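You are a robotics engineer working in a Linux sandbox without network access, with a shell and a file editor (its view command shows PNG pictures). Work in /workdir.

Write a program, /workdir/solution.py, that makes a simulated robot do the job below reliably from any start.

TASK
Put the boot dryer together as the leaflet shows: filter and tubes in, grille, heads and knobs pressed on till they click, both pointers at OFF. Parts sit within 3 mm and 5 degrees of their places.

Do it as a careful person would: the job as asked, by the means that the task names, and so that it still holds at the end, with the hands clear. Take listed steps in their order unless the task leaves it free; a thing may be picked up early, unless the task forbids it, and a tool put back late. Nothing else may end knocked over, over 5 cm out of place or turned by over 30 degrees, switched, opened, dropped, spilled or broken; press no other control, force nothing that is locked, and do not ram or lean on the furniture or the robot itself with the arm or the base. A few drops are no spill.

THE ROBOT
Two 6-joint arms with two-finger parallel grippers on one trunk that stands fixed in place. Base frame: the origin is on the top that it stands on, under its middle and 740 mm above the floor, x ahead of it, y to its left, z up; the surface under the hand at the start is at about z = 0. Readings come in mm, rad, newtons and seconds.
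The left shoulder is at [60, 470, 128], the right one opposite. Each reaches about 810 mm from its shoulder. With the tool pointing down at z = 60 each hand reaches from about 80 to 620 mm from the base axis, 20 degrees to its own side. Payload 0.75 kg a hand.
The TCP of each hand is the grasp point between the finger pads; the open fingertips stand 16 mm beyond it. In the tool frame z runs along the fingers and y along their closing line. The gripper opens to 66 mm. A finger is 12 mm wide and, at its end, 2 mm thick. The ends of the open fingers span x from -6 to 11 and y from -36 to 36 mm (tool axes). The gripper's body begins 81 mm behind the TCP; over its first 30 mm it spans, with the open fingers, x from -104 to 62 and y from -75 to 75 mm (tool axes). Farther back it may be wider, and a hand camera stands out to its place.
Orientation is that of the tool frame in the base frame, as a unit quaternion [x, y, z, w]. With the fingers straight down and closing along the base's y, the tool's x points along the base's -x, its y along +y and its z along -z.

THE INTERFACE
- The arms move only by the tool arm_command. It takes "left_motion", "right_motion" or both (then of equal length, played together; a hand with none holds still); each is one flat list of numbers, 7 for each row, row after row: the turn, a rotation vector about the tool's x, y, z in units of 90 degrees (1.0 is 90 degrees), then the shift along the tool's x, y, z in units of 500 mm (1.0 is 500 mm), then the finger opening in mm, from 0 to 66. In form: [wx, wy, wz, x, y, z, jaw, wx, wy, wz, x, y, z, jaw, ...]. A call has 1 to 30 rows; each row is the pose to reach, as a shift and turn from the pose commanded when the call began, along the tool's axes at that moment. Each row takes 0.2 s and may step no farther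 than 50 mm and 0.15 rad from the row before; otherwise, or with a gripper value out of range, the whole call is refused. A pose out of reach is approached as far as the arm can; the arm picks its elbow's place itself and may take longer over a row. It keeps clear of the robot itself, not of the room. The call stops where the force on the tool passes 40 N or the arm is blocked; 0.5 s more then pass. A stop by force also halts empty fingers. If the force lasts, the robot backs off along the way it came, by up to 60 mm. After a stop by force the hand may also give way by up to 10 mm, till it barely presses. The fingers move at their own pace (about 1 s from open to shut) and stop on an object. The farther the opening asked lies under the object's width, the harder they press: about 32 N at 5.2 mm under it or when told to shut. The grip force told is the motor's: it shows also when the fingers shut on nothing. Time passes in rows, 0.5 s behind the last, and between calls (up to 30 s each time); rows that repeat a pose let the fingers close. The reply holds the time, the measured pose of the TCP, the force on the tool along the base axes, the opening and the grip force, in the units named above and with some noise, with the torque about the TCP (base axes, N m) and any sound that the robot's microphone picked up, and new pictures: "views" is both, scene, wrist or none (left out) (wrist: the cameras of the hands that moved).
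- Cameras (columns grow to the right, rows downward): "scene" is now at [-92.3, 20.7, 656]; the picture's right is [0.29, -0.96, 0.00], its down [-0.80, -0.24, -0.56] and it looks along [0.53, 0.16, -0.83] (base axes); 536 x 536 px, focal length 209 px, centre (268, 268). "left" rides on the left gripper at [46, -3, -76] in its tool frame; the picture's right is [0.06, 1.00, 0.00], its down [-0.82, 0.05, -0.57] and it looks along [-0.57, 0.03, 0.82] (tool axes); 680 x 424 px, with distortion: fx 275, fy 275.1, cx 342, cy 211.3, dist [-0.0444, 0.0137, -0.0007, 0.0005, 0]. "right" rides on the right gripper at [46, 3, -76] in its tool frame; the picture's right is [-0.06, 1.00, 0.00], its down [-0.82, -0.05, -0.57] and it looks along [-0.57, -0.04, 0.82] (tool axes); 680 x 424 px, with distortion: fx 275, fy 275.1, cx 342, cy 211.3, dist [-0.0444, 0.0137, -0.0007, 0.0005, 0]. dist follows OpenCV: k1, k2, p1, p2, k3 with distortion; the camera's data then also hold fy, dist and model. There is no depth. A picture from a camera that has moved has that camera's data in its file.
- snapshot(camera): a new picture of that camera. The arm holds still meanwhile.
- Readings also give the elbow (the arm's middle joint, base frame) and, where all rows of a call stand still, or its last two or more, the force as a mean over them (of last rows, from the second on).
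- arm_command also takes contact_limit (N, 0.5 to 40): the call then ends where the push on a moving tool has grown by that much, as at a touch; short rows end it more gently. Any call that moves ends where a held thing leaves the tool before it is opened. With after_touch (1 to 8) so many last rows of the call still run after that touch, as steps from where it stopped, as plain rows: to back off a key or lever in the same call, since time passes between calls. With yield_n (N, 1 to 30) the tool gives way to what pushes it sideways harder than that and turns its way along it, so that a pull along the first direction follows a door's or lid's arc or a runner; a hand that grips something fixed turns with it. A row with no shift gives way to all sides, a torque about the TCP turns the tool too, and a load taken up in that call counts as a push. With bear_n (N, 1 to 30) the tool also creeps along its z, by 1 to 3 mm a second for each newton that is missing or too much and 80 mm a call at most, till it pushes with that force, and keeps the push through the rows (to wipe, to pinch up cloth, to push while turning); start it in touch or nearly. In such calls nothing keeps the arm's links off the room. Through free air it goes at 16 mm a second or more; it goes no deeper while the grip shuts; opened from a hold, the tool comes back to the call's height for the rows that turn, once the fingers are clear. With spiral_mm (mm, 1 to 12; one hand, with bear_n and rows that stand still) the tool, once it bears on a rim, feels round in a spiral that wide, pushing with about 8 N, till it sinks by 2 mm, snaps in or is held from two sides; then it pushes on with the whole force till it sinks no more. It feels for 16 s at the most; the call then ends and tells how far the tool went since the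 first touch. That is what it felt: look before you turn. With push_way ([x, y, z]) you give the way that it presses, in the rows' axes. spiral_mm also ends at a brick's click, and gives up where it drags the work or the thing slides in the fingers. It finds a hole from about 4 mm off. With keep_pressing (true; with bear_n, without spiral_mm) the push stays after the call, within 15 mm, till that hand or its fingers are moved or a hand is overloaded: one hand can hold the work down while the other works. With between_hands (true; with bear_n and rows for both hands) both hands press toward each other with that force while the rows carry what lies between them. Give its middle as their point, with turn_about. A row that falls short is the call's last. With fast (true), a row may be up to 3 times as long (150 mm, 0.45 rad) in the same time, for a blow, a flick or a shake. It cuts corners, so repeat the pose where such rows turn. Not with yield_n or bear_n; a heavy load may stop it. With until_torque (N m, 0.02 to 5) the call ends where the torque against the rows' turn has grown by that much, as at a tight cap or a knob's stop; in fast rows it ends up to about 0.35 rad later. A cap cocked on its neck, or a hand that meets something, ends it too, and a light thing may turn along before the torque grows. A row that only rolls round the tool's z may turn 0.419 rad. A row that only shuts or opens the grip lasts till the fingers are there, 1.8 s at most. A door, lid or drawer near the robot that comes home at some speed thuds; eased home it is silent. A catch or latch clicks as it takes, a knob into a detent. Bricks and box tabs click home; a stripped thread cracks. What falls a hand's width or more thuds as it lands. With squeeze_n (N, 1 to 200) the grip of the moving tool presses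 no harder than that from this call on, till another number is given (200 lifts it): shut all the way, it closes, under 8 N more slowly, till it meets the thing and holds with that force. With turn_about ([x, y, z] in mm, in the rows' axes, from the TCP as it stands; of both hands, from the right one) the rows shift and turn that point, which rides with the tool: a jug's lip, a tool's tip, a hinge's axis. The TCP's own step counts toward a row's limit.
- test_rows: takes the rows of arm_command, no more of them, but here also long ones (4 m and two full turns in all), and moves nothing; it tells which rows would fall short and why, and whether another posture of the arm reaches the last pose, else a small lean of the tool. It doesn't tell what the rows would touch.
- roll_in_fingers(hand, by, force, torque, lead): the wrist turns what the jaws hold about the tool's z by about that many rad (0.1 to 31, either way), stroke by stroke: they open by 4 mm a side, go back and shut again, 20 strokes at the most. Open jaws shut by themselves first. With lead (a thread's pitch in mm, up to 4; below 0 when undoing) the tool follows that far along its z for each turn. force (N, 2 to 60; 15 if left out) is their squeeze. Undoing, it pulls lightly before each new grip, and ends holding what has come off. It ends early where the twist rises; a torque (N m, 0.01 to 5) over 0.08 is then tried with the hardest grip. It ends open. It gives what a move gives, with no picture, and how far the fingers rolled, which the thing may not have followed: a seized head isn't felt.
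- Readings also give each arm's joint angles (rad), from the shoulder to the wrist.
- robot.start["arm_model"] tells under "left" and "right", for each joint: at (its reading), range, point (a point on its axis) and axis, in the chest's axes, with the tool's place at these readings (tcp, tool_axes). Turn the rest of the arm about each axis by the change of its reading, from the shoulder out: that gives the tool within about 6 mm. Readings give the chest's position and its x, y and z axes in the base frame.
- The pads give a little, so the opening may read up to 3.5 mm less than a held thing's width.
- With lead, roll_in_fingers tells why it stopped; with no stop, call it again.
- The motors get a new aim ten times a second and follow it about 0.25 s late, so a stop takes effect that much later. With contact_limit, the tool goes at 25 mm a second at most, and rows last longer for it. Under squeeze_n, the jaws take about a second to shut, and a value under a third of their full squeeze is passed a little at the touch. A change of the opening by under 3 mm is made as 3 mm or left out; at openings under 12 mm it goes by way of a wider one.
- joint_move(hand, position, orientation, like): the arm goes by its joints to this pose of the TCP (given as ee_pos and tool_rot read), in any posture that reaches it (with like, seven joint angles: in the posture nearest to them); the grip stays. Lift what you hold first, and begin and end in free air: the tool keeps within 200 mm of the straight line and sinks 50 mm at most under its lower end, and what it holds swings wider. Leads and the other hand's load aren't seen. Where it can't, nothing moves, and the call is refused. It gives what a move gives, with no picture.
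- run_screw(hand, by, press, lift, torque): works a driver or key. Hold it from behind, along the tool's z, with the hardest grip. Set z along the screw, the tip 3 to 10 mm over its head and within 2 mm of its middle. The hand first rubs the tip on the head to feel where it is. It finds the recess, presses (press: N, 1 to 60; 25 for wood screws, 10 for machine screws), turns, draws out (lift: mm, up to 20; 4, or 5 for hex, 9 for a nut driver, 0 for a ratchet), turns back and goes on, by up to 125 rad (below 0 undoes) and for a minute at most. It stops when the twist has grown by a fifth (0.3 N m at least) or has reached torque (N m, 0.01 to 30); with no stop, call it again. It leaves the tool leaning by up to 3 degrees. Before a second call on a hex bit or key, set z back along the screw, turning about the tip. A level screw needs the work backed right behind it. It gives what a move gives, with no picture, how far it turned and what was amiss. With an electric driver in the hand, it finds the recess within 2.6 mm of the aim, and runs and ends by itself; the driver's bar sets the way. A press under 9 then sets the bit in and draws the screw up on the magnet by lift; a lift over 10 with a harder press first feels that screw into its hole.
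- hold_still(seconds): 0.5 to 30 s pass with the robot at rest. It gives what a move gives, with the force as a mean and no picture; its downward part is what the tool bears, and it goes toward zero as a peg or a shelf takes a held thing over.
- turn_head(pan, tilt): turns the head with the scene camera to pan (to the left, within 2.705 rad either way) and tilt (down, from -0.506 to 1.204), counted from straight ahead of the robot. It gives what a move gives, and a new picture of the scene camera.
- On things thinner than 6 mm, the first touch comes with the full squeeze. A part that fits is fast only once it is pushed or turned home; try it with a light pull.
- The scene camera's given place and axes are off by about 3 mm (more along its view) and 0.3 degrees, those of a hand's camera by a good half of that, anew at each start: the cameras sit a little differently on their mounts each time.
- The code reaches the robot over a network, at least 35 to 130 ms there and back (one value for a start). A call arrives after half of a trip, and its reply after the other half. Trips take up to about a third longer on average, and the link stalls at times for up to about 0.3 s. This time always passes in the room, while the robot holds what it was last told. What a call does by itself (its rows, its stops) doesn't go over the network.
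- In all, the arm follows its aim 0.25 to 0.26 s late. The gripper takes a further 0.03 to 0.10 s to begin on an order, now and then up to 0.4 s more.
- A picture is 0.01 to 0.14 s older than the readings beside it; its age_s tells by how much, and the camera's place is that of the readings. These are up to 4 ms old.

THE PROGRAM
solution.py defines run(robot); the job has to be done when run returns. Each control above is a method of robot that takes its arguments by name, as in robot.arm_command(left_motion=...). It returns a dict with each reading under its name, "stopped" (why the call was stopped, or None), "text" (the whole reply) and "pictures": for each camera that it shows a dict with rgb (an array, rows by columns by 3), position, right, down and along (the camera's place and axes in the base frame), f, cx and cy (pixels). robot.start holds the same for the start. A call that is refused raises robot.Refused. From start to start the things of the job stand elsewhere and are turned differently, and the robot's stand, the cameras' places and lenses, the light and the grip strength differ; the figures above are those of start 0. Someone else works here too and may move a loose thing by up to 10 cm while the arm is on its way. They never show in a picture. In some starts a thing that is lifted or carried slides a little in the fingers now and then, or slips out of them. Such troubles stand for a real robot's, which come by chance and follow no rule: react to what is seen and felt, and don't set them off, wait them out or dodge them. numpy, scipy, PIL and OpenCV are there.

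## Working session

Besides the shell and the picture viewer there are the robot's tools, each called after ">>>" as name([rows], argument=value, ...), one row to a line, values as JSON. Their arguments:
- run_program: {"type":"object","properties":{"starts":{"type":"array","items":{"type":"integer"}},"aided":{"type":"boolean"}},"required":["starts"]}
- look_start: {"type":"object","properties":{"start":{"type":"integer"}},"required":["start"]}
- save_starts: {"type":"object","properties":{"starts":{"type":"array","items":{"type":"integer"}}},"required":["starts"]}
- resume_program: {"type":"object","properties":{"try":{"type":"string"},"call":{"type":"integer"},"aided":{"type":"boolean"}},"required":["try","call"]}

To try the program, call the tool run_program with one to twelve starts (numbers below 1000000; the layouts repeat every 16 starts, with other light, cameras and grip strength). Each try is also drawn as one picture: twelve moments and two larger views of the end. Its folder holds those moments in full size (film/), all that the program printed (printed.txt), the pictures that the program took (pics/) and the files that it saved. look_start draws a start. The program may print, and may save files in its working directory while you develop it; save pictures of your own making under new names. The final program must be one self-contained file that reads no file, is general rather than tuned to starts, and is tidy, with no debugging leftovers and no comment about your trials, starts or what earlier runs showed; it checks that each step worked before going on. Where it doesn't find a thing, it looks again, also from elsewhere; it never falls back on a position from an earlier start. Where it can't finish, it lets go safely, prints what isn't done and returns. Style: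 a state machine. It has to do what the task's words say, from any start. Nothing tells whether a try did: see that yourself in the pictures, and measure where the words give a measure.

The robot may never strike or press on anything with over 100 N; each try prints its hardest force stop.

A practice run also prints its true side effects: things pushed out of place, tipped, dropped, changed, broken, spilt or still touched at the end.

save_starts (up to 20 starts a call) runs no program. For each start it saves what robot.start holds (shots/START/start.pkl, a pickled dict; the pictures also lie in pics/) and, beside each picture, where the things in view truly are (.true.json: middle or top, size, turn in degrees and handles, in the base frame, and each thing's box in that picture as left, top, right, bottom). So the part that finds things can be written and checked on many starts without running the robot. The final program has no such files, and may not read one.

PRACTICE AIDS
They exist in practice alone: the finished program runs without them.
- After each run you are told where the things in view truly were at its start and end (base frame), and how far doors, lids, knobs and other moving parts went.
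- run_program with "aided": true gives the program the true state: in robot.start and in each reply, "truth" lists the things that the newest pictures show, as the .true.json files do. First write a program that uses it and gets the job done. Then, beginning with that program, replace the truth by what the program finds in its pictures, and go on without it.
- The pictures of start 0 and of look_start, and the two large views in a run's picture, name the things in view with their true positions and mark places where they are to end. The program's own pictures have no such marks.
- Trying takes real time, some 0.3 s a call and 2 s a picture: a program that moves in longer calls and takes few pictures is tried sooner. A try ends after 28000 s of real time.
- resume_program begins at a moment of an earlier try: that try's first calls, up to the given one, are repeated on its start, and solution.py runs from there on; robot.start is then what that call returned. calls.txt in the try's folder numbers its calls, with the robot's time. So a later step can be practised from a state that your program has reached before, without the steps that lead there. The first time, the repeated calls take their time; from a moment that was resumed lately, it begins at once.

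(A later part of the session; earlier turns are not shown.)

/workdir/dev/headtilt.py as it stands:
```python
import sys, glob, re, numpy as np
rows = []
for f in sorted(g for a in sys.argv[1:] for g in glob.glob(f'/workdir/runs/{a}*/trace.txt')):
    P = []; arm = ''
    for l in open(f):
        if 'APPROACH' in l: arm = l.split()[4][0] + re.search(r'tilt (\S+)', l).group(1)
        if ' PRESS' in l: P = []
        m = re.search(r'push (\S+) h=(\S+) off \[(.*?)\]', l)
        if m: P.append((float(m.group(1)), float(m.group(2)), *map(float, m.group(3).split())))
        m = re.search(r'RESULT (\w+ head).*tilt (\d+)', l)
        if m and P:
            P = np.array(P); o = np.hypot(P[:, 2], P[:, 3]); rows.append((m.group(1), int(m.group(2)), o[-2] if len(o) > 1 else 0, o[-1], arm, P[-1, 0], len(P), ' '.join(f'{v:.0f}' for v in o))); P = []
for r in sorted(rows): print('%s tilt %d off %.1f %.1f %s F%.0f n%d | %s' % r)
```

```bash
cd /workdir; cat src/a_geometry.py src/b_shapes.py
```

```text
"""Puts the boot dryer together in the leaflet's order, guided by the head camera and the two hand cameras.

Lengths are in mm and angles in rad. A pose is a 4x4 matrix; a twist is a shift followed by a rotation vector.
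"""
import contextlib
import copy
import itertools
import math
import re
from dataclasses import dataclass

import cv2
import numpy as np
from scipy.spatial.transform import Rotation

DEG = math.pi / 180
UP = np.array([0.0, 0.0, 1.0])


# ---------------------------------------------------------------- poses

def make_pose(rotation=None, position=None):
    pose = np.eye(4)
    if rotation is not None:
        pose[:3, :3] = rotation
    if position is not None:
        pose[:3, 3] = position
    return pose


def shift(x=0.0, y=0.0, z=0.0):
    return make_pose(position=(x, y, z))


def spin(axis, angle):
    """Poses that turn about the axis 0, 1 or 2; the angle may be an array."""
    angle = np.asarray(angle, float)
    pose = np.broadcast_to(np.eye(4), angle.shape + (4, 4)).copy()
    i, j = (axis + 1) % 3, (axis + 2) % 3
    pose[..., i, i] = pose[..., j, j] = np.cos(angle)
    pose[..., j, i] = np.sin(angle)
    pose[..., i, j] = -np.sin(angle)
    return pose


inverse = np.linalg.inv


def from_twist(twist):
    return make_pose(cv2.Rodrigues(np.array(twist[3:], float))[0], twist[:3])


def to_twist(pose):
    return np.r_[pose[:3, 3], Rotation.from_matrix(pose[:3, :3]).as_rotvec()]


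def apply(pose, points):
    return np.asarray(points) @ pose[:3, :3].T + pose[:3, 3]


def moved(pose, offset):
    result = pose.copy()
    result[..., :3, 3] += offset
    return result


def blend(start, end, share):
    return start @ from_twist(to_twist(inverse(start) @ end) * share)


def unit(vectors):
    return vectors / np.maximum(np.linalg.norm(vectors, axis=-1, keepdims=True), 1e-9)


def wrap(angle):
    return (angle + math.pi) % (2 * math.pi) - math.pi


def heading(pose):
    return math.atan2(pose[1, 0], pose[0, 0])


def lean(pose):
    return math.acos(min(1.0, max(-1.0, pose[2, 2])))


def grid(*axes):
    return np.stack(np.meshgrid(*axes, indexing="ij"), -1).reshape(-1, len(axes)).astype(float)


def spread(*sigmas):
    return np.diag(np.square(sigmas))


def carried_over(covariance, frame):
    """The covariance of a twist, given in a frame, as it reads in the frame's parent."""
    adjoint = np.kron(np.eye(2), frame[:3, :3])
    adjoint[:3, 3:] = np.cross(frame[:3, 3], frame[:3, :3].T).T
    return adjoint @ covariance @ adjoint.T


# ---------------------------------------------------------------- arm kinematics

class Kinematics:
    """One six-joint arm. Every method also takes stacks of joint vectors or poses."""

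    LOW = np.array([-2.9, -1.65, 0.48, -2.3, 0.3, -2.85])
    HIGH = np.array([2.9, 1.13, 2.8, 2.3, 2.1, 2.85])

    def __init__(self, model, chest):
        points = np.array(model["point"]) + chest
        self.shoulder = points[1]
        self.sense = float(np.sign(model["axis"][0][2]))
        upper = points[3] - points[1]
        self.upper = np.linalg.norm(upper)
        self.fore = np.linalg.norm(points[5] - points[3])
        self.hand = np.linalg.norm(np.array(model["tcp"]) + chest - points[5])
        waist = self.sense * model["at"][0]
        self.crank = math.atan2(upper @ (math.cos(waist), math.sin(waist), 0), upper[2]) - model["at"][1]

    def frames(self, q):
        """The frames at the elbow, the wrist and the tool."""
        q = np.asarray(q)
        elbow = (shift(*self.shoulder) @ spin(2, self.sense * q[..., 0]) @ spin(1, q[..., 1] + self.crank)
                 @ shift(z=self.upper) @ spin(1, q[..., 2] - self.crank))
        wrist = elbow @ shift(z=self.fore) @ spin(2, self.sense * q[..., 3]) @ spin(1, q[..., 4])
        return elbow, wrist, wrist @ shift(z=self.hand) @ spin(2, self.sense * q[..., 5])

    def forward(self, q):
        return self.frames(q)[2]

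    def solve(self, pose):
        """The joint angles for a tool pose; out of reach, the elbow comes out straight."""
        reach = pose[..., :3, 3] - self.hand * pose[..., :3, 2] - self.shoulder
        cosine = ((reach ** 2).sum(-1) - self.upper ** 2 - self.fore ** 2) / (2 * self.upper * self.fore)
        bend = np.arccos(np.clip(cosine, -1, 1))
        waist = np.arctan2(reach[..., 1], reach[..., 0])
        pitch = (np.arctan2(np.hypot(reach[..., 0], reach[..., 1]), reach[..., 2])
                 - np.arctan2(self.fore * np.sin(bend), self.upper + self.fore * np.cos(bend)))
        rest = spin(1, -pitch - bend) @ spin(2, -waist) @ pose
        return np.stack([self.sense * waist, pitch - self.crank, bend + self.crank,
                         self.sense * np.arctan2(rest[..., 1, 2], rest[..., 0, 2]),
                         np.arccos(np.clip(rest[..., 2, 2], -1, 1)),
                         self.sense * np.arctan2(rest[..., 2, 1], -rest[..., 2, 0])], -1)

    def margin(self, q):
        return np.minimum(q - self.LOW, self.HIGH - q).min(-1)

    def gravity(self, q):
        """The relative load of the arm's weight on the shoulder, the elbow and the first two wrist joints."""
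        elbow, wrist, tool = self.frames(q)
        hand = np.cross(tool[:3, 2], -UP)
        at_elbow = np.cross(wrist[:3, 3] - elbow[:3, 3], -UP) @ elbow[:3, 1] / self.fore
        at_shoulder = np.hypot(*(wrist[:2, 3] - self.shoulder[:2])) / 400
        return np.array([at_shoulder, at_elbow, self.sense * hand @ elbow[:3, 2], hand @ wrist[:3, 1]])


# ---------------------------------------------------------------- the things of the job

@dataclass(frozen=True)
class Kind:
    """A round part. Its profile lists the corners (radius, z) of its outer wall from the bottom up.

    The marks are further circles (radius, z) that tell its ends apart. The grips are heights for the fingertips.
    A part that sinks deeper than they can follow is let go proud of its seat. Steepest is the most, in degrees,
    that the hand may lean to put it in.
    """
    name: str
    colour: str
    profile: tuple
    grips: tuple
    marks: tuple = ()
    bore: float = 0.0
    steepest: float = 90.0
    clicks: bool = False
    pointer: bool = False
    proud: float = 0.0

    @property
    def radius(self):
        return max(radius for radius, _ in self.profile)

    @property
    def height(self):
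        return self.profile[-1][1]

    @property
    def solids(self):
        """The upright cylinders (x, y, radius, bottom, top) that fill the part."""
        return [(0.0, 0.0, min(below, above), bottom, top)
                for (below, bottom), (above, top) in zip(self.profile, self.profile[1:]) if top > bottom]

    @property
    def middle(self):
        return shift(z=self.height / 2)

    @property
    def flip(self):
        """The turn that sets the part on its head."""
        return shift(z=self.height) @ spin(0, math.pi)

    def edges(self, eye):
        pieces = [circle(0, 0, radius, z) for radius, z in self.profile]
        pieces += [flanks(*solid, eye) for solid in self.solids]
        if self.bore:
            pieces.append(circle(0, 0, self.bore, self.height))
        return np.vstack(pieces)


class Marked:
    """A kind of part with its marks among its edges."""

    def __init__(self, kind):
        self.kind, self.solids = kind, kind.solids

    def edges(self, eye):
        return np.vstack([self.kind.edges(eye)] + [circle(0, 0, *mark) for mark in self.kind.marks])


def circle(x, y, radius, z, count=64):
    """Edge samples of a level circle. A row holds a point, its tangent and the way to the brighter side, if known."""
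    angle = np.linspace(0, 2 * math.pi, count, endpoint=False)
    out = np.c_[np.cos(angle), np.sin(angle), np.zeros(count)]
    return np.c_[out * radius + (x, y, z), np.cross(UP, out), np.zeros((count, 3))]


def line(start, end, spacing, normal=(0, 0, 0)):
    """Edge samples between two points. With the normal of a surface, its brighter side lies to the left."""
    points = np.linspace(start, end, 1 + round(np.linalg.norm(end - start) / spacing))[1:-1]
    tangent = unit(end - start)
    return np.c_[points, np.tile([*tangent, *np.cross(normal, tangent)], (len(points), 1))]


def flanks(x, y, radius, bottom, top, eye, dark=False):
    """Edge samples of the two lines that outline an upright cylinder from the eye."""
    bearing = math.atan2(eye[1] - y, eye[0] - x)
    opening = math.acos(min(1.0, radius / max(math.hypot(eye[0] - x, eye[1] - y), 1e-6)))
    heights = np.arange(bottom + 2, top - 1, 2.0 if top - bottom < 60 else 3.0) if opening > 0.5 else []
    rows = []
    for angle in (bearing - opening, bearing + opening):
        c, s = math.cos(angle), math.sin(angle)
        rows += [(x + radius * c, y + radius * s, z, 0, 0, 1, c * dark, s * dark, 0) for z in heights]
    return np.reshape(rows, (-1, 9))


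KNOB = ((16, 0), (16, 19.3), (14.8, 20.5))
FILTER = Kind("air filter", "blue", ((19.6, 0), (21, 1.5), (21, 20.5), (19.6, 22)), (10,), steepest=45, proud=5)
GRILLE = Kind("filter grille", "black", ((29, 0), (29, 27)), (7,),
              ((26.6, 0), (22.2, 27), (18.2, 27), (15.3, 27)), steepest=45, clicks=True)
HEAT_KNOB = Kind("heat knob", "red", KNOB, (5,), ((4.8, 0),), steepest=45, clicks=True, pointer=True)
TIMER_KNOB = Kind("timer knob", "white", KNOB, (5,), ((4.8, 0),), steepest=45, clicks=True, pointer=True)
GLOVE_TUBE = Kind("glove tube", "white",
                  ((12.8, 0), (12.8, 20.5), (15.5, 20.5), (15.5, 94.4), (11.5, 94.4), (11.5, 108.5), (10.3, 110)),
                  (50, 68), bore=9)
BOOT_TUBE = Kind("boot tube", "white",
                 ((17.3, 0), (17.3, 20.5), (20, 20.5), (20, 149.2), (16, 149.2), (16, 163.5), (14.8, 165)),
                 (100, 122), bore=13.6)
GLOVE_HEAD = Kind("glove head", "teal", ((21, 0), (21, 46)), (14,), ((13.2, 0),), clicks=True)
BOOT_HEAD = Kind("boot head", "orange", ((27, 0), (27, 50)), (16,), ((17.7, 0),), clicks=True)


class Housing:
    """The dryer's base. Its x runs to the right and its y to the back, where the pointers' OFF lies."""
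    name = "dryer base"
    LOW, HIGH = np.array([-160.0, -92.0, 0.0]), np.array([160.0, 88.0, 66.0])
    DECK, ROUNDING = 66.0, 8.0
    COLLARS = ((-60, 43, 22.5, 18.5, 88), (60, 43, 22.5, 18.5, 88), (-124, 3, 18, 14, 88), (124, 3, 18, 14, 88),
               (0, -38, 25, 22.5, 78))
    SHAFTS = [(-68, -48, 3, 66, 81), (68, -48, 3, 66, 81)]
    solids = [(x, y, outer, 66.0, top) for x, y, outer, _, top in COLLARS]

    def hides(self, points, eye):
        """Which of the points lie in the box or behind it."""
        with np.errstate(divide="ignore", invalid="ignore"):
            ends = np.sort([(self.LOW - points) / (eye - points), (self.HIGH - points) / (eye - points)], 0)
        return np.maximum(ends[0].max(-1), 0.02) <= np.minimum(ends[1].min(-1), 1)

    def skyline(self, eye):
        """Edge samples where the deck's rounded borders curve away from the eye."""
        low, high = self.LOW + self.ROUNDING, self.HIGH - self.ROUNDING
        corners = np.array([(low[0], low[1], high[2]), (high[0], low[1], high[2]), high, (low[0], high[1], high[2])])
        for start, end in zip(corners, np.roll(corners, -1, 0)):
            out = np.cross(unit(end - start), UP)
            back, rise = (start - eye) @ out, (eye - start)[2]
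            slope = math.atan2(rise, back) - math.asin(self.ROUNDING / max(math.hypot(back, rise), self.ROUNDING))
            if 0 < slope < 76 * DEG:
                offset = self.ROUNDING * (math.sin(slope) * out + math.cos(slope) * UP)
                yield line(start + offset, end + offset, 7)

    def edges(self, eye):
        pieces = list(self.skyline(eye))
        for x, y, *_ in self.SHAFTS:
            tick = np.array([(-1.4, 16.6, 0), (1.4, 16.6, 0), (1.4, 22.3, 0), (-1.4, 22.3, 0)]) + (x, y, self.DECK)
            pieces += [line(start, end, 0.9, UP) for start, end in zip(tick, np.roll(tick, -1, 0))]
        for x, y, outer, inner, top in self.COLLARS:
            rim, foot, mouth = circle(x, y, outer, top, 48), circle(x, y, outer, self.DECK, 48), \
                circle(x, y, inner, top, 48)
            out = np.cross(rim[:, 3:6], UP)
            rim[:, 6:], foot[:, 6:], mouth[:, 6:] = UP, -UP, out
            near = (unit(eye - rim[:, :3]) * out).sum(1) > 0.12
            dark_inside = ((unit(eye - mouth[:, :3]) * out).sum(1) < -0.12) | (top > 80)
            pieces += [rim[near], foot[near], mouth[dark_inside], flanks(x, y, outer, self.DECK, top, eye, dark=True)]
        return np.vstack(pieces)


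class Leaflet:
    """The leaflet's stand: a sheet that leans back along y from its lower edge, with props behind it."""
    name = "leaflet"
    HALF_WIDTH, DEPTH, HEIGHT, SLANT = 210.0, 193.0, 265.0, 30 * DEG
    solids = []

    def sheet(self, across, up):
        """Points of the sheet, by their distances from its middle line and from its lower edge."""
        return np.array([(x, way * math.sin(self.SLANT), way * math.cos(self.SLANT)) for x in across for way in up])

    def distance(self, points):
        half = np.array([self.HALF_WIDTH, self.DEPTH / 2, self.HEIGHT / 2])
        before = points[..., 2] * math.sin(self.SLANT) - points[..., 1] * math.cos(self.SLANT)
        return np.maximum(before, box_distance(np.abs(points - half * (0, 1, 1)) - half))


HOUSING, LEAFLET = Housing(), Leaflet()


@dataclass(eq=False)
class Thing:
    kind: object
    pose: np.ndarray
    aimed: bool = False
    inspected: bool = False
```

```bash
cd /workdir; cat src/e_arm.py src/g_bench.py
```

```text
# ---------------------------------------------------------------- where the hands truly are

class Calibration:
    """A Kalman filter over the errors of both arms and the poses of the dryer and of the part being watched.

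    An arm's errors are its joint offsets, its sag, a shift of its base, its camera's mount, and a rest that
    fades as the hand travels.
    """
    REST = np.array([0.6] * 3 + [0.25 * DEG] * 3)
    ARM = np.r_[0.012, 0.012, 0.02, 0.05, 0.05, 0.05, 0.005, 0.012, 0.012, 0.012, 5, 5, 3, 1.2, 1.2, 1.5,
                0.004, 0.004, 0.004, REST]
    SLOTS = {"left": slice(0, 25), "right": slice(25, 50), "dryer": slice(50, 56), "part": slice(56, 62)}

    def __init__(self):
        self.state = np.zeros(62)
        self.covariance = spread(*self.ARM, *self.ARM, *np.ones(12))
        self.watched = {}

    def true_pose(self, arm, q, errors=None):
        errors = self.state[self.SLOTS[arm.side]] if errors is None else errors
        tool = arm.kinematics.forward(q + self.joint_errors(arm, q, errors))
        return moved(tool, errors[10:13]) @ from_twist(errors[13:19] + errors[19:])

    @staticmethod
    def joint_errors(arm, q, errors):
        return errors[:6] + np.r_[0, errors[6:10] * arm.kinematics.gravity(q), 0]

    def readings_for(self, arm, pose):
        errors = self.state[self.SLOTS[arm.side]]
        true = q = arm.kinematics.solve(moved(pose @ inverse(from_twist(errors[13:19] + errors[19:])), -errors[10:13]))
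        for _ in range(2):
            q = true - self.joint_errors(arm, q, errors)
        return q

    def travelled(self, arm, distance):
        rest = np.arange(62)[self.SLOTS[arm.side]][19:]
        kept = math.exp(-distance / 300)
        self.state[rest] *= kept
        self.covariance[rest] *= kept
        self.covariance[:, rest] *= kept
        self.covariance[rest, rest] += (1 - kept ** 2) * self.REST ** 2

    def forget(self, arm):
        self.reset(arm.side, spread(*self.ARM))

    def watch(self, slot, thing, covariance):
        """Starts afresh on a thing whose pose is known that well."""
        self.watched[slot] = thing
        self.reset(slot, covariance)

    def reset(self, slot, covariance):
        span = self.SLOTS[slot]
        self.state[span] = 0
        self.covariance[span] = 0
        self.covariance[:, span] = 0
        self.covariance[span, span] = covariance

    def loosen(self, slot, covariance):
        self.covariance[self.SLOTS[slot], self.SLOTS[slot]] += covariance

    def expectation(self, arm, slot):
        """How the errors show as a twist of the watched thing, seen from the hand, and how large that may be."""
        span, pose = self.SLOTS[arm.side], self.watched[slot].pose
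        errors = self.state[span]
        back = inverse(pose) @ self.true_pose(arm, arm.q)
        jacobian = np.zeros((6, 62))
        jacobian[:, self.SLOTS[slot]] = np.eye(6)
        jacobian[:, span] = np.array([to_twist(back @ inverse(self.true_pose(arm, arm.q, errors + nudge)) @ pose)
                                      for nudge in np.eye(25) * 1e-4]).T / 1e-4
        return jacobian, jacobian @ self.covariance @ jacobian.T

    def update(self, jacobian, expected, fit):
        gain = self.covariance @ jacobian.T @ inverse(expected)
        self.state += gain @ fit.twist
        self.covariance -= gain @ (expected - fit.covariance) @ gain.T
        self.covariance = (self.covariance + self.covariance.T) / 2
        for slot, thing in self.watched.items():
            thing.pose = thing.pose @ from_twist(self.state[self.SLOTS[slot]])
            self.state[self.SLOTS[slot]] = 0


# ---------------------------------------------------------------- moving an arm

OPEN = 66.0
PAD = 8.0


class Hindered(Exception):
    """The work can't go on as planned."""


class Slipped(Hindered):
    """The held part has left the fingers."""


class Arm:
    """One arm. Its soft joints trail the command by their sag and by their friction, which both are allowed for."""
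    SAG = np.array([0, 0.008, 0, 0, 0.004, 0])
    FRICTION = np.array([0.0025, 0.008, 0.005, 0.001, 0.002, 0.002])
    STIFFNESS = np.array([270, 270, 270, 90, 90, 90]) * 1000.0

    def __init__(self, robot, side, calibration):
        self.robot, self.side, self.calibration = robot, side, calibration
        start = robot.start
        self.kinematics = Kinematics(start["arm_model"][side], np.round(start["chest position"]))
        self.q = None
        self.read(start)
        self.command = self.reading.copy()
        self.drag = np.zeros(6)
        self.jaw = min(self.gap, OPEN)
        self.clicked = self.calibrated = False
        self.rest = self.kinematics.solve(shift(300, self.kinematics.shoulder[1] * 1.1, 350) @ spin(1, math.pi))
        self.view = View(start["pictures"][side])
        self.mount = inverse(self.reading) @ self.view.pose

    def read(self, reply):
        side, before = self.side, self.q
        self.reading = make_pose(Rotation.from_quat(reply[side + "_tool_rot"]).as_matrix(), reply[side + "_ee_pos"])
        self.q = self.kinematics.solve(self.reading)
        self.gap = reply[side + "_finger_gap"]
        self.force = np.array(reply[side + "_contact_force"])
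        if before is not None:
            self.calibration.travelled(self, 1 + np.abs(self.q - before) @ (300, 300, 300, 100, 100, 50))

    @property
    def pose(self):
        return self.calibration.true_pose(self, self.q)

    @property
    def parked(self):
        return np.abs(self.q - self.rest).max() < 0.2

    def margin(self, q):
        """How far true joint angles are from the limits that the plans keep to."""
        return self.kinematics.margin(q - self.calibration.state[Calibration.SLOTS[self.side]][:6])

    def play(self, poses, **options):
        """Commands the poses, one for each row, in the readings' own frame."""
        for first in range(0, len(poses), 30):
            batch, rows = poses[first:first + 30], []
            trail = self.kinematics.solve(self.command) - self.q - self.drag
            for pose in batch:
                twist = to_twist(inverse(self.command) @ pose)
                rows += [*(twist[3:] / (math.pi / 2)), *(twist[:3] / 500), self.jaw]
            reply = self.robot.arm_command(**{self.side + "_motion": [float(value) for value in rows]}, **options)
            self.read(reply)
            for sound in re.findall(r"\b(snap|pop)\b", "".join(re.findall("heard:.*", reply["text"]))):
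                self.clicked = sound == "snap"
            for change in np.diff(self.kinematics.solve(np.array([self.command, *batch])), axis=0):
                self.drag = np.clip(self.drag + change, -self.FRICTION, self.FRICTION)
            self.command = batch[-1]
            if "now the measured one" in reply["text"]:
                self.command = self.reading.copy()
            elif "out of reach" in reply["text"]:
                self.command = self.kinematics.forward(self.q + trail + self.drag)
            if reply["stopped"] and "left the tool" in reply["stopped"]:
                raise Slipped("the part slipped out of the fingers")
            if reply["stopped"]:
                raise Hindered(f"the {self.side} arm was stopped: {reply['stopped']}")

    def check_arrival(self, command):
        if np.linalg.norm((self.kinematics.forward(self.q - self.SAG + self.drag) - command)[:3, 3]) > 22:
            raise Hindered(f"the {self.side} arm is held up")

    def glide(self, goal, step=20.0, rest=1):
        """Takes the command along a straight line."""
        twist = to_twist(inverse(self.command) @ goal)
        count = max(1, math.ceil(max(np.linalg.norm(twist[:3]) / step, np.linalg.norm(twist[3:]) / 0.1)))
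        self.play([self.command @ from_twist(twist * (row + 1) / count) for row in range(count)] + [goal] * rest)

    def travel(self, route):
        """Runs through joint readings on straight lines in joint space, easing in and out at each."""
        poses, start = [], self.kinematics.solve(self.command)
        for goal in route:
            goal, count = goal - self.SAG + self.FRICTION * np.sign(goal - start), 1
            while True:
                share = np.linspace(0, 1, count + 1)
                share -= 0.6 * np.sin(2 * math.pi * share) / (2 * math.pi)
                leg = self.kinematics.forward(start + share[:, None] * (goal - start))
                steps = inverse(leg[:-1]) @ leg[1:]
                if (np.linalg.norm(steps[:, :3, 3], axis=1).max() < 32 and np.abs(goal - start).max() / count < 0.12
                        and Rotation.from_matrix(steps[:, :3, :3]).magnitude().max() < 0.13):
                    break
                count += 1
            poses += [*leg[1:], leg[-1]]
            start = goal
        self.play(poses)
        self.check_arrival(poses[-1])

    def trail_toward(self, pose):
        """How far the joints will trail their command on the way to a true pose."""
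        way = self.calibration.readings_for(self, pose) - self.q
        turnover = (self.FRICTION * np.sign(way) - self.drag) * np.minimum(np.abs(way) / 0.005, 1)
        return self.kinematics.solve(self.command) - self.q + turnover

    def move(self, pose, step=20.0):
        """Moves a short way through free air to a true pose."""
        goal = self.calibration.readings_for(self, pose)
        if lean(inverse(self.pose) @ pose) > 0.5 or np.abs(goal - self.q).max() > 1.2 or self.kinematics.margin(goal) < -0.25:
            raise Hindered(f"the {self.side} hand can't get there in a straight line")
        command = self.kinematics.forward(goal + self.trail_toward(pose))
        self.glide(command, step)
        self.check_arrival(command)

    def settle(self, pose, point, across, tries=5):
        """Moves to a true pose and corrects till a point of the tool's frame is that near its place, sideways."""
        for _ in range(tries):
            self.move(pose)
            miss = apply(self.pose, point) - apply(pose, point)
            if np.hypot(*miss[:2]) < across and abs(miss[2]) < 1.5:
                break

    def push(self, pose, trail, force):
        """Aims at a true pose with the trail of free air, and leans on the joints so that the pads press straight down."""
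        goal = self.calibration.readings_for(self, pose)
        heights = (self.kinematics.forward(goal + 1e-4 * np.eye(7, 6, -1)) @ (0, 0, PAD, 1))[:, 2]
        torque = -force * (heights[1:] - heights[0]) / 1e-4
        self.glide(self.kinematics.forward(goal + trail + torque / self.STIFFNESS), step=6)

    def relax(self):
        """Takes the command back to where the arm is, so that it presses on nothing."""
        self.glide(self.kinematics.forward(self.q - self.SAG), step=8)
        self.drag[:] = 0

    def set_jaw(self, opening):
        self.jaw = opening
        self.play([self.command], squeeze_n=200)

    def ease_grip(self):
        """Lets the fingers press so lightly, till they are next set, that they can slide along what they hold."""
        self.play([self.command] * 2, squeeze_n=2)

    def look(self):
        self.view = view = View(self.robot.snapshot(camera=self.side)["pictures"][self.side])
        self.reading = view.pose @ inverse(self.mount)
        self.q = self.kinematics.solve(self.reading)
        view.pose = self.pose @ self.mount
        view.cover_fingers(self.mount, self.gap)
        return view


# ---------------------------------------------------------------- what is on the table

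@dataclass(eq=False)
class Step:
    """A part to be put in: its seat on its host, and how far above the seat it first meets the host."""
    kind: Kind
    seat: np.ndarray
    entry: float
    below: "Step" = None
    part: Thing = None
    sits: np.ndarray = None


def leaflet_steps():
    deck = HOUSING.DECK
    glove_tubes = [Step(GLOVE_TUBE, shift(x, 3, deck), 22) for x in (-124, 124)]
    boot_tubes = [Step(BOOT_TUBE, shift(x, 43, deck), 22) for x in (-60, 60)]
    return [Step(FILTER, shift(0, -38, deck), 12), Step(GRILLE, shift(0, -38, deck), 12),
            Step(HEAT_KNOB, shift(-68, -48, deck), 15), Step(TIMER_KNOB, shift(68, -48, deck), 15),
            *glove_tubes, *boot_tubes,
            *[Step(GLOVE_HEAD, shift(z=94.4), 15.6, tube) for tube in glove_tubes],
            *[Step(BOOT_HEAD, shift(z=149.2), 15.8, tube) for tube in boot_tubes]]


def ball_points(balls):
    balls = np.array(balls, float)
    return (balls[:, None, :3] + balls[:, None, 3:] * unit(grid(*[(-1, 0, 1)] * 3))).reshape(-1, 3)


class Bench:
    """What is known of the things on the table, kept up to date from the pictures."""
    SURE, LIKELY = 1.15, 0.95

    def __init__(self, robot, arms, calibration):
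        self.robot, self.arms, self.calibration = robot, arms, calibration
        self.steps = leaflet_steps()
        self.missing = [step.kind for step in self.steps]
        self.things = []
        self.dryer = self.leaflet = self.held = None

    @property
    def loose(self):
        placed_already = [self.dryer, self.leaflet, self.held] + [step.part for step in self.steps]
        return [thing for thing in self.things if thing not in placed_already]

    def host(self, step):
        return step.below.part if step.below else self.dryer

    def goal(self, step):
        return self.host(step).pose @ step.seat

    def follow_dryer(self):
        for step in self.steps:
            if step.part:
                step.part.pose = self.goal(step) @ step.sits

    def lose(self, part):
        self.things.remove(part)
        self.missing.append(part.kind)
        for step in self.steps:
            if step.part is part:
                step.part = None

    def mask_robot(self, view, looking=None):
        pieces = [circle(0, 0, 56, 0)[:, :3], ball_points([(*POST[1] * share, 21) for share in np.linspace(0, 0.85, 8)])]
        for arm in self.arms:
            x, y, _ = shoulder = arm.kinematics.shoulder
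            pieces += [np.vstack([circle(x, y, radius, z)[:, :3] for radius, z in ((118, 0), (118, 14), (80, 120))]),
                       grid([x - 250, x - 60], [y - 70, y + 70], [0, 40])]
            elbow, wrist, tool = arm.kinematics.frames(arm.kinematics.solve(arm.pose))
            pieces.append(ball_points([(*shoulder, 50), (*elbow[:3, 3], 90)]))
            if arm is not looking:
                hand = hand_balls(arm.gap)
                hand = np.c_[apply(tool, hand[:, :3]), np.maximum(hand[:, 3], 4) + 8]
                fore = [(*elbow[:3, 3], 55), (*wrist[:3, 3], 55)]
                pieces += [ball_points(balls) for balls in (fore, hand[:10], hand[10:20], hand[20:])]
        for piece in pieces:
            view.covered |= view.hull(piece)
        return view

    def scene(self):
        return self.mask_robot(View(self.robot.snapshot(camera="scene")["pictures"]["scene"]))

    def dryer_stayed(self, view):
        """False if the picture shows that the dryer isn't where it is thought to be."""
        view.blockers = self.things
        fit = fit_thing(view, self.dryer, spread(3, 3, 0.1, 0.001, 0.001, 0.012))
        return not fit or fit.count < 80 or (fit.matched > 0.55 and np.linalg.norm(fit.twist[:2]) < 7)

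    def find_fixtures(self, view):
        """Looks for the dryer and the leaflet where they aren't known or have moved; tells whether both are known."""
        if not self.dryer:
            pose = Finder(view, []).find_dryer(PartSearch.MIDDLE, PartSearch.REACH, np.arange(0, 360, 8) * DEG)
            if pose is None:
                return False
            self.dryer = Thing(HOUSING, pose)
            self.things.append(self.dryer)
            self.calibration.watch("dryer", self.dryer, spread(1, 1, 0.1, 0.001, 0.001, 0.006))
        elif not self.dryer_stayed(view):
            before = self.dryer.pose
            pose = Finder(view, []).find_dryer(before[:2, 3], 160, heading(before) + np.arange(-48, 49, 8) * DEG)
            if pose is None:
                return False
            self.dryer.pose = pose
            self.calibration.watch("dryer", self.dryer, spread(2.5, 2.5, 0.1, 0.001, 0.001, 0.012))
            self.follow_dryer()
        if not self.leaflet:
            pose = Finder(view, [self.dryer]).find_leaflet(self.dryer.pose[:2, 3], 400)
            if pose is None:
                return False
            self.leaflet = Thing(LEAFLET, pose)
            self.things.append(self.leaflet)
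        return True

    def shows(self, view, part):
        """False if the picture shows that the part isn't where it is thought to be."""
        finder = Finder(view, [thing for thing in self.things if thing is not part])
        finder.taken, core = cv2.dilate(finder.taken, None), spine(part.kind, part.pose)
        likeness = view.lookup(cv2.dilate(finder.maps[part.kind.colour], None), view.project(core))
        if (likeness[finder.sharpness(core) > 0] > 0.3).all():
            return True
        fit = refine_pose(view, part, doubt_about(part, 2, 0.02), np.zeros(6))
        return bool(fit) and fit.matched > 0.55

    def review(self, view):
        """Counts the parts that have gone from their places as missing."""
        finder = Finder(view, [self.dryer])
        gone = [step for step in self.steps if step.part and step.kind.bore and finder.vacant(self.goal(step))]
        gone += [step for step in self.steps if step.part and step.below in gone]
        for part in [step.part for step in gone] + [part for part in self.loose if not self.shows(view, part)]:
            self.lose(part)

    def search(self, views, least):
        """Looks for the missing parts, and again with what has been found out of the way."""
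        seats = [(step.kind, self.goal(step)) for step in self.steps if self.host(step) and not step.part]
        found = PartSearch(views, self.things, seats).find(self.missing, least) if self.missing else []
        for part in found:
            self.missing.remove(part.kind)
            self.things.append(part)
        if found:
            self.search(views, least)

    def observe(self, arm, view, slot):
        """Corrects the arm's errors and a watched thing's pose by a picture from the hand.

        It tells whether the thing shows in its place, and gives None if too little of that place is in view.
        """
        view.blockers, view.pose = self.things, arm.pose @ arm.mount
        jacobian, expected = self.calibration.expectation(arm, slot)
        fit = fit_thing(view, self.calibration.watched[slot], expected)
        if not fit or fit.count < 40:
            return None
        if fit.matched < 0.5:
            return False
        self.calibration.update(jacobian, expected, fit)
        view.pose = arm.pose @ arm.mount
        return True
```

```bash
cd /workdir; cat src/f_plan.py; python3 dev/headtilt.py 029
```

```text
# ---------------------------------------------------------------- planning

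POST = (np.array([0.0, 0.0, 0.0]), np.array([-160.0, 0.0, 640.0]), 42.0)
POST_FOOT = (0, 0, 50, -10, 12)


def hand_balls(gap):
    """Balls (x, y, z, radius) that cover the hand. The camera guides the fingertips, so they need less room."""
    finger = [(x, gap / 2 + y, z, radius) for y, z, radius, xs in (
        (1, 15, -3, (-5, 10)), (4, 2, -1, (-5, 9)), (8, -14, 5, (-7, 9)), (14, -32, 13, (-8, 10)),
        (22, -55, 21, (-4, 4))) for x in xs]
    body = [(x, y, -96, 15) for x in (-50, -18, 15, 47) for y in (-60, -30, 0, 30, 60)]
    body += [(-89, y, -96, 15) for y in (-30, 0, 30)] + [(46, 0, -84, 14)]
    wrist = [(0, 0, -135, 48), (-60, 0, -135, 40), (0, 0, -190, 50)]
    return np.array(finger + [(x, -y, z, radius) for x, y, z, radius in finger] + body + wrist, float)


def part_balls(kind, pose):
    angles = np.arange(8) * math.pi / 4
    heights = np.linspace(3, kind.height - 3, 2 + int(kind.height // 35))
    points = [((kind.radius - 3) * math.cos(a), (kind.radius - 3) * math.sin(a), z) for a in angles for z in heights]
    return np.c_[apply(pose, points), np.full(len(points), 4.0)]


def box_distance(excess):
    return np.linalg.norm(np.maximum(excess, 0), axis=-1) + np.minimum(excess.max(-1), 0)


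def cylinder_distance(points, x, y, radius, bottom, top):
    return box_distance(np.stack([np.hypot(points[..., 0] - x, points[..., 1] - y) - radius,
                                  np.abs(points[..., 2] - (bottom + top) / 2) - (top - bottom) / 2], -1))


def rod_distance(points, start, end, radius):
    axis = end - start
    share = np.clip(((points - start) * axis).sum(-1) / (axis ** 2).sum(-1), 0, 1)
    return np.linalg.norm(points - start - share[..., None] * axis, axis=-1) - radius


def thing_distance(points, thing):
    own = apply(inverse(thing.pose), points)
    if thing.kind is LEAFLET:
        return LEAFLET.distance(own)
    if thing.kind is HOUSING:
        box = box_distance(np.abs(own - (HOUSING.LOW + HOUSING.HIGH) / 2) - (HOUSING.HIGH - HOUSING.LOW) / 2)
        return np.min([box] + [cylinder_distance(own, *solid) for solid in HOUSING.solids + HOUSING.SHAFTS], 0)
    return cylinder_distance(own, 0, 0, thing.kind.radius, 0, thing.kind.height)


def grip_pose(kind, tilt, tips):
    """The tool's pose in a part's frame, leaning toward x, with the fingertips that far above the part's bottom."""
    overhang = (16 - PAD) * math.cos(tilt) + max(11 * math.sin(tilt), -6 * math.sin(tilt))
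    return shift(z=tips + overhang) @ spin(1, math.pi - tilt) @ shift(z=-PAD)


def opening_for(kind):
    return min(OPEN, 2 * kind.radius + 12)


@dataclass
class Grasp:
    """An arm and its tool's pose in the frame of the part to be picked up, or a stack of such poses."""
    arm: Arm
    tool: np.ndarray
    cost: float


class Planner:
    """Finds grasps and routes that keep the arms clear of everything known. It works with true joint angles.

    The hands stay above its floor. Its whim is a random share in the costs, so that a failed grasp isn't repeated,
    and its daring is how much less room than usual will do to pick a part up.
    """
    ROOM = 5.0
    STANDOFF = 70.0
    TILTS = np.array([10, 20, 0, 30, 37, 44, 50, 57, -12, 65, -25, 75, 90, -40, -55, -70, -90]) * DEG
    BEARINGS = np.arange(30) * 12 * DEG

    def __init__(self, arms, things):
        self.arms, self.things = arms, things
        self.floor = self.whim = self.daring = 0.0
        self.random = np.random.default_rng(0)

    def clearance(self, arm, q, gap, load=None, between=None, without=(), parked=False):
        """The least room round the arm for each of a stack of joint vectors.

        The load is a set of balls in the tool's frame; the thing named by between may lie between the fingers.
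        """
        elbow, wrist, tool = arm.kinematics.frames(q)
        shoulder, elbow, wrist = arm.kinematics.shoulder, elbow[:, None, :3, 3], wrist[:, None, :3, 3]
        balls = hand_balls(gap) if load is None else np.vstack([hand_balls(gap), load])
        hand = np.einsum("nij,kj->nki", tool[:, :3, :3], balls[:, :3]) + tool[:, None, :3, 3]
        shares = np.linspace(0.2, 1, 6)[:, None]
        points = np.concatenate([hand, shoulder + shares * (elbow - shoulder), wrist + shares * (elbow - wrist)], 1)
        radii = np.r_[balls[:, 3], np.full(12, 42.0)]

        room = np.min([points[..., 2], rod_distance(points, *POST), cylinder_distance(points, *POST_FOOT)], 0)
        for thing in self.things:
            if thing not in without:
                distance = thing_distance(points, thing)
                if thing is between:
                    distance[:, :20] = np.inf
                room = np.minimum(room, distance)
        for other in self.arms:
            if other is not arm:
                joints = other.kinematics.frames(other.rest if parked else other.kinematics.solve(other.pose))
                corners = [other.kinematics.shoulder] + [frame[:3, 3] for frame in joints]
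                for start, end, radius in zip(corners, corners[1:], (55, 55, 110)):
                    room = np.minimum(room, rod_distance(points, start, end, radius))
        own = np.min([cylinder_distance(hand, *shoulder[:2], 112, -10, 14), rod_distance(hand, shoulder, elbow, 45),
                      cylinder_distance(hand, *shoulder[:2], 78, -10, 90), hand[..., 2] - self.floor], 0)
        room[:, :len(balls)] = np.minimum(room[:, :len(balls)], own)
        return (room - radii).min(1)

    def rate(self, arm, tracks, gap, slack=0.0, **options):
        """The cost of each track (a short run of tool poses); infinite where the arm can't follow it freely."""
        q = arm.kinematics.solve(tracks)
        margin = arm.margin(q).min(1)
        good = (margin > -0.015 * slack) & (np.abs(np.diff(q, axis=1)).max((1, 2), initial=0) < 0.9)
        cost = np.full(len(tracks), np.inf)
        if good.any():
            q, margin = q[good], margin[good]
            room = self.clearance(arm, q.reshape(-1, 6), gap, parked=True, **options).reshape(len(q), -1).min(1)
            strain = 4 * np.maximum(0.3 - margin, 0) + 0.5 * np.abs(q[..., 3]).max(1) + 0.1 * np.abs(q[..., 5]).max(1)
            cost[good] = np.where(room > self.ROOM - slack, 30 / np.clip(room, 1, 25) + strain, np.inf)
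        return cost

    def pick_costs(self, arm, part, tools):
        poses = part.pose @ tools
        tracks = np.stack([poses @ shift(z=-self.STANDOFF), poses @ shift(z=-30), poses, moved(poses, (0, 0, 45))], 1)
        level, cost = np.abs(poses[:, 2, 1]) < 0.12, np.full(len(tools), np.inf)
        cost[level] = self.rate(arm, tracks[level], opening_for(part.kind), self.daring, between=part)
        return cost

    def place_costs(self, arm, part, goal, tools, slack=0.0):
        poses = moved(goal, part.kind.proud * UP) @ tools
        tracks = np.stack([moved(poses, (0, 0, 65)), moved(poses, (0, 0, 30)), poses, poses @ shift(z=-50)], 1)
        level, cost = np.abs(poses[:, 2, 1]) < 0.2, np.full(len(tools), np.inf)
        cost[level] = self.rate(arm, tracks[level], opening_for(part.kind), slack, without=(part,))
        return cost

    def holds(self, kind, steepest=90.0, by_foot=False):
        """The ways to hold a kind of part, each from all sides."""
        holds, end = [], kind.flip if by_foot else np.eye(4)
        for tilt, arm, tips in itertools.product(self.TILTS[np.abs(self.TILTS) <= steepest * DEG], self.arms, kind.grips):
            tool = grip_pose(kind, tilt, tips)
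            foot_unseen = unit(inverse(tool @ arm.mount)[:3, 3])[2] < math.cos(37 * DEG)
            cost = 1.5 * abs(tilt - 15 * DEG) + 1.5 * (tilt < 0) + 2.5 * foot_unseen + self.random.uniform(0, self.whim)
            holds.append(Grasp(arm, end @ spin(2, self.BEARINGS) @ tool, cost))
        return holds

    def misturn(self, part):
        """What it costs for a part to arrive turned by each of the bearings."""
        return np.abs(wrap(self.BEARINGS)) * 4 + 3 * (self.BEARINGS > 0) if part.aimed else 0 * self.BEARINGS

    def grasp(self, part, goal, holds=None):
        """The best grasp that takes the part to the goal, or None."""
        best = Grasp(None, None, np.inf)
        for hold in self.holds(part.kind, part.kind.steepest) if holds is None else holds:
            cost = hold.cost + (self.pick_costs(hold.arm, part, hold.tool) if hold.cost + 2.4 < best.cost else np.inf)
            if np.min(cost) + 1.2 < best.cost:
                placing = self.place_costs(hold.arm, part, goal, hold.tool)
                cost += [(np.roll(placing, -side) + self.misturn(part)).min() for side in range(len(placing))]
                if cost.min() < best.cost:
                    best = Grasp(hold.arm, hold.tool[cost.argmin()], cost.min())
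        return best if best.arm else None

    def arrival(self, arm, part, goal, tool):
        """The turn about its axis with which the held part is best set down at the goal, or None."""
        turns = spin(2, self.BEARINGS)
        cost = self.place_costs(arm, part, goal, turns @ tool, slack=3.0) + self.misturn(part)
        return turns[cost.argmin()] if cost.min() < np.inf else None

    def rests(self, part):
        """Poses at free spots of the table where the part may be put aside, standing ones first."""
        spots = grid(np.arange(130, 460, 30), np.arange(-330, 340, 30), [20])
        room = np.min([thing_distance(spots, thing) for thing in self.things if thing is not part]
                      + [rod_distance(spots, *POST)]
                      + [cylinder_distance(spots, *arm.kinematics.shoulder[:2], 140, 0, 90) for arm in self.arms], 0)
        worth, chosen = np.minimum(room, 130) - 0.1 * np.linalg.norm(spots - part.pose[:3, 3], axis=1), []
        for index in np.argsort(-worth):
            if room[index] > part.kind.radius + 35 and all(np.linalg.norm(spots[index] - spots[i]) > 85 for i in chosen):
                chosen.append(index)
        standing = [shift(*spots[index, :2]) for index in chosen[:8]]
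        lying = shift(z=part.kind.radius) @ spin(1, math.pi / 2) @ inverse(part.kind.middle)
        return standing + [shift(*spots[index, :2]) @ spin(2, angle) @ lying
                           for index in chosen[:4] if room[index] > part.kind.height / 2 + 30
                           for angle in np.arange(8) * math.pi / 4]

    def relay(self, part, goal=None):
        """A grasp and a rest on the table from which the part can go on to the goal or be stood up; or None."""
        kind, start = part.kind, part.pose
        takes = [hold for hold in self.holds(kind) + self.holds(kind, by_foot=True)
                 if self.pick_costs(hold.arm, part, hold.tool).min() < np.inf]
        gives = [hold for hold in self.holds(kind, kind.steepest)
                 if goal is not None and self.place_costs(hold.arm, part, goal, hold.tool).min() < np.inf]
        for rest in self.rests(part):
            grasp = self.grasp(part, rest, takes)
            if grasp:
                part.pose = rest
                onward = goal is None or self.grasp(part, goal, gives) or (
                    lean(rest) > 1 and not kind.bore and self.grasp(part, shift(*rest[:2, 3]), self.holds(kind)))
                part.pose = start
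                if onward:
                    return grasp, rest
        return None

    def blocked_by(self, part, goal, others):
        """Whether the part could be taken if the others weren't there."""
        everything = list(self.things)
        self.things[:] = [thing for thing in everything if thing not in others]
        free = self.grasp(part, goal) or self.relay(part, goal)
        self.things[:] = everything
        return bool(free)

    def route(self, arm, goal, gap, load=None, without=()):
        """Joint readings that lead to the tool pose with room to spare, or None."""
        start, end = arm.kinematics.solve(arm.pose), arm.kinematics.solve(goal)
        ends = arm.kinematics.forward(np.array([start, end]))[:, :3, 3]
        snug = self.clearance(arm, np.array([start, end]), gap, load, without=without)

        def cost(first, last):
            reach = np.abs(last - first) @ (550, 550, 400, 150, 200, 100)
            q = np.linspace(first, last, 3 + int(reach / 25))
            away = np.linalg.norm(arm.kinematics.forward(q)[:, None, :3, 3] - ends, axis=-1)
            needed = np.minimum((snug - 4 + 0.25 * np.maximum(away - 15, 0)).min(1), 28)
            return reach + 150 if (self.clearance(arm, q, gap, load, without=without) > needed).all() else np.inf

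        if cost(start, end) < np.inf:
            return [arm.calibration.readings_for(arm, goal)]
        exits, entries = [(0.0, start)], [(0.0, end)]
        for attempt in range(8):
            for anchor, found, other in ((start, exits, end), (end, entries, start)):
                for via in self.detours(arm, anchor, other, attempt):
                    found.append((cost(anchor, via), via))
                found[:] = sorted((item for item in found if item[0] < np.inf), key=lambda item: item[0])
            pairs = sorted(((a + b + np.abs(p - r) @ (550, 550, 400, 150, 200, 100), i, j)
                            for i, (a, p) in enumerate(exits) for j, (b, r) in enumerate(entries)))
            tried = pairs[:40] + [pairs[k] for k in np.sort(self.random.choice(len(pairs), min(60, len(pairs)), False))]
            for _, i, j in tried:
                if cost(exits[i][1], entries[j][1]) < np.inf:
                    vias = [exits[i][1]] * (i > 0) + [entries[j][1]] * (j > 0) + [end]
                    return [arm.calibration.readings_for(arm, arm.kinematics.forward(via)) for via in vias]
        return None

    def detours(self, arm, anchor, other, attempt):
        """Postures above the anchor, straight up at first and then scattered."""
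        pose = arm.kinematics.forward(anchor)
        if attempt == 0:
            vias = arm.kinematics.solve(np.array([moved(pose, (0, 0, rise)) for rise in (40, 80, 130, 190, 260)]))
        else:
            vias = anchor + self.random.uniform(0, 0.6, (14, 1)) * (other - anchor)
            vias += self.random.normal((0, -0.3, 0, 0, 0, 0), (0.1, 0.2, 0.25, 0.1, 0.2, 0.1), (14, 6)) \
                * (0.7 + 0.2 * attempt)
        return vias[arm.margin(vias) > 0]


boot head tilt 0 off 1.2 2.2 l75 F0 n3 | 1 1 2
boot head tilt 0 off 1.5 2.3 l75 F4 n4 | 1 1 1 2
boot head tilt 0 off 1.7 2.1 l75 F10 n8 | 1 1 1 1 1 1 2 2
boot head tilt 0 off 2.1 2.6 l10 F16 n12 | 0 0 0 0 1 1 1 1 1 1 2 3
boot head tilt 0 off 4.2 4.2 l20 F25 n13 | 1 1 1 0 1 4 5 5 5 5 4 4 4
boot head tilt 0 off 4.8 5.2 l30 F24 n13 | 1 1 1 1 3 4 5 5 4 4 4 5 5
boot head tilt 0 off 5.3 5.6 r37 F21 n12 | 1 2 2 2 1 2 2 4 5 5 5 6
boot head tilt 0 off 6.2 6.1 l30 F20 n15 | 1 1 2 2 2 3 3 4 6 6 6 6 6 6 6
boot head tilt 3 off 4.3 4.3 l37 F24 n17 | 1 0 1 0 0 1 1 2 3 5 5 4 4 3 4 4 4
glove head tilt 0 off 2.5 1.6 l20 F24 n14 | 0 1 1 2 3 3 4 4 4 4 3 3 2 2
glove head tilt 0 off 2.7 3.6 r20 F23 n17 | 2 3 4 4 5 5 5 4 3 4 3 3 2 2 2 3 4
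glove head tilt 0 off 2.9 3.1 r10 F17 n11 | 1 2 2 2 3 3 3 3 3 3 3
glove head tilt 0 off 3.6 4.0 r20 F22 n19 | 1 4 3 5 3 3 4 5 2 2 1 2 2 2 2 3 4 4 4
glove head tilt 2 off 3.0 1.8 l10 F18 n11 | 0 0 1 1 2 2 2 2 3 3 2
glove head tilt 2 off 3.8 4.2 r10 F26 n16 | 1 1 1 1 2 2 4 4 4 4 4 4 4 4 4 4
glove head tilt 3 off 4.2 4.5 l10 F23 n16 | 0 0 1 1 1 1 1 2 3 3 3 3 4 4 4 4
glove head tilt 3 off 4.9 5.1 l10 F29 n17 | 0 1 1 1 1 2 2 3 4 4 4 4 4 4 5 5 5
```

```bash
cd /workdir; ls runs | tail -12; cat dev/tr.sh; W=190 dev/tr.sh 029_start58 118 128; W=190 dev/tr.sh 029_start58 494 510
```

```text
028_start61
028_start62
028_start63
028_start72
029_start57
029_start58
029_start59
029_start60
029_start61
029_start62
029_start63
029_start72
#!/bin/bash
# tr.sh RUN FROM TO [pattern] : trace lines between calls
awk -v a=$2 -v b=$3 '{ if (match($0, /#[0-9]+/)) n = substr($0, RSTART + 1, RLENGTH - 1) + 0; if (n >= a && n <= b) print }' /workdir/runs/$1*/trace.txt | grep -v "settled\|CALIBRATE\|fit-scene\|SURVEY\|CHOOSE" | grep -E "${4:-.}" | sed 's/ t=[0-9.]* cpu=[0-9]*//; s/  */ /g' | cut -c1-${W:-190}
#121 LIFT
 #123 fit heat knob: m=0.84 n=89 s=0.37 d=[-0.2 -1. 2.2] [-0.6 0.5 0. ]
 #123 fit heat knob: m=0.83 n=89 s=0.38 d=[-0.3 -1.1 2.3] [-0.8 0.5 0. ]
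 pads in part [ 1.1 1.6 11.9] gap 29.7 heat knob@[188.4 -43.1 52.2] lean 2 yaw -52.4 truth [184.0, -43.0, 50.0] yaw -52.0 tilt 0
!! lift: the left hand can't get there in a straight line
#124 RECOVER
#128 CARRY
#497 LIFT
 #499 fit boot tube: m=0.82 n=312 s=0.40 d=[-0.4 -0.2 -0.2] [ 0.2 0.2 -0. ]
 #499 fit boot tube: m=0.80 n=314 s=0.40 d=[-0.4 -0.2 -0.2] [ 0.3 0.2 -0. ]
 pads in part [ -0.3 0.7 130.9] gap 38.6 boot tube@[287.5 493.6 128.1] lean 1 yaw -0.0 truth [286.0, 490.0, 128.0] yaw 126.0 tilt 1
!! lift: the left hand can't get there in a straight line
#500 RECOVER
!! recover: the left hand can't get there in a straight line
#501 RECOVER
!! recover: the left hand can't get there in a straight line
#502 RECOVER
!! recover: the left hand can't get there in a straight line
#503 RECOVER
!! recover: the left hand can't get there in a straight line
#504 RECOVER
!! recover: the left hand can't get there in a straight line
#505 RECOVER
!! recover: the left hand can't get there in a straight line
#506 RECOVER
!! recover: the left hand can't get there in a straight line
#507 GIVE_UP
#507 PUT_ASIDE
 #509 fit boot tube: m=0.88 n=312 s=0.52 d=[ 0.2 -0. -0. ] [-0. -0.1 0. ]
 #509 fit boot tube: m=0.88 n=312 s=0.52 d=[ 0.2 -0. -0. ] [-0. -0.1 0. ]
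 pads in part [ -0.3 0.7 130.9] gap 38.6 boot tube@[340. 329.2 129.1] lean 1 yaw -36.1 truth [338.0, 325.0, 130.0] yaw 90.0 tilt 1
```

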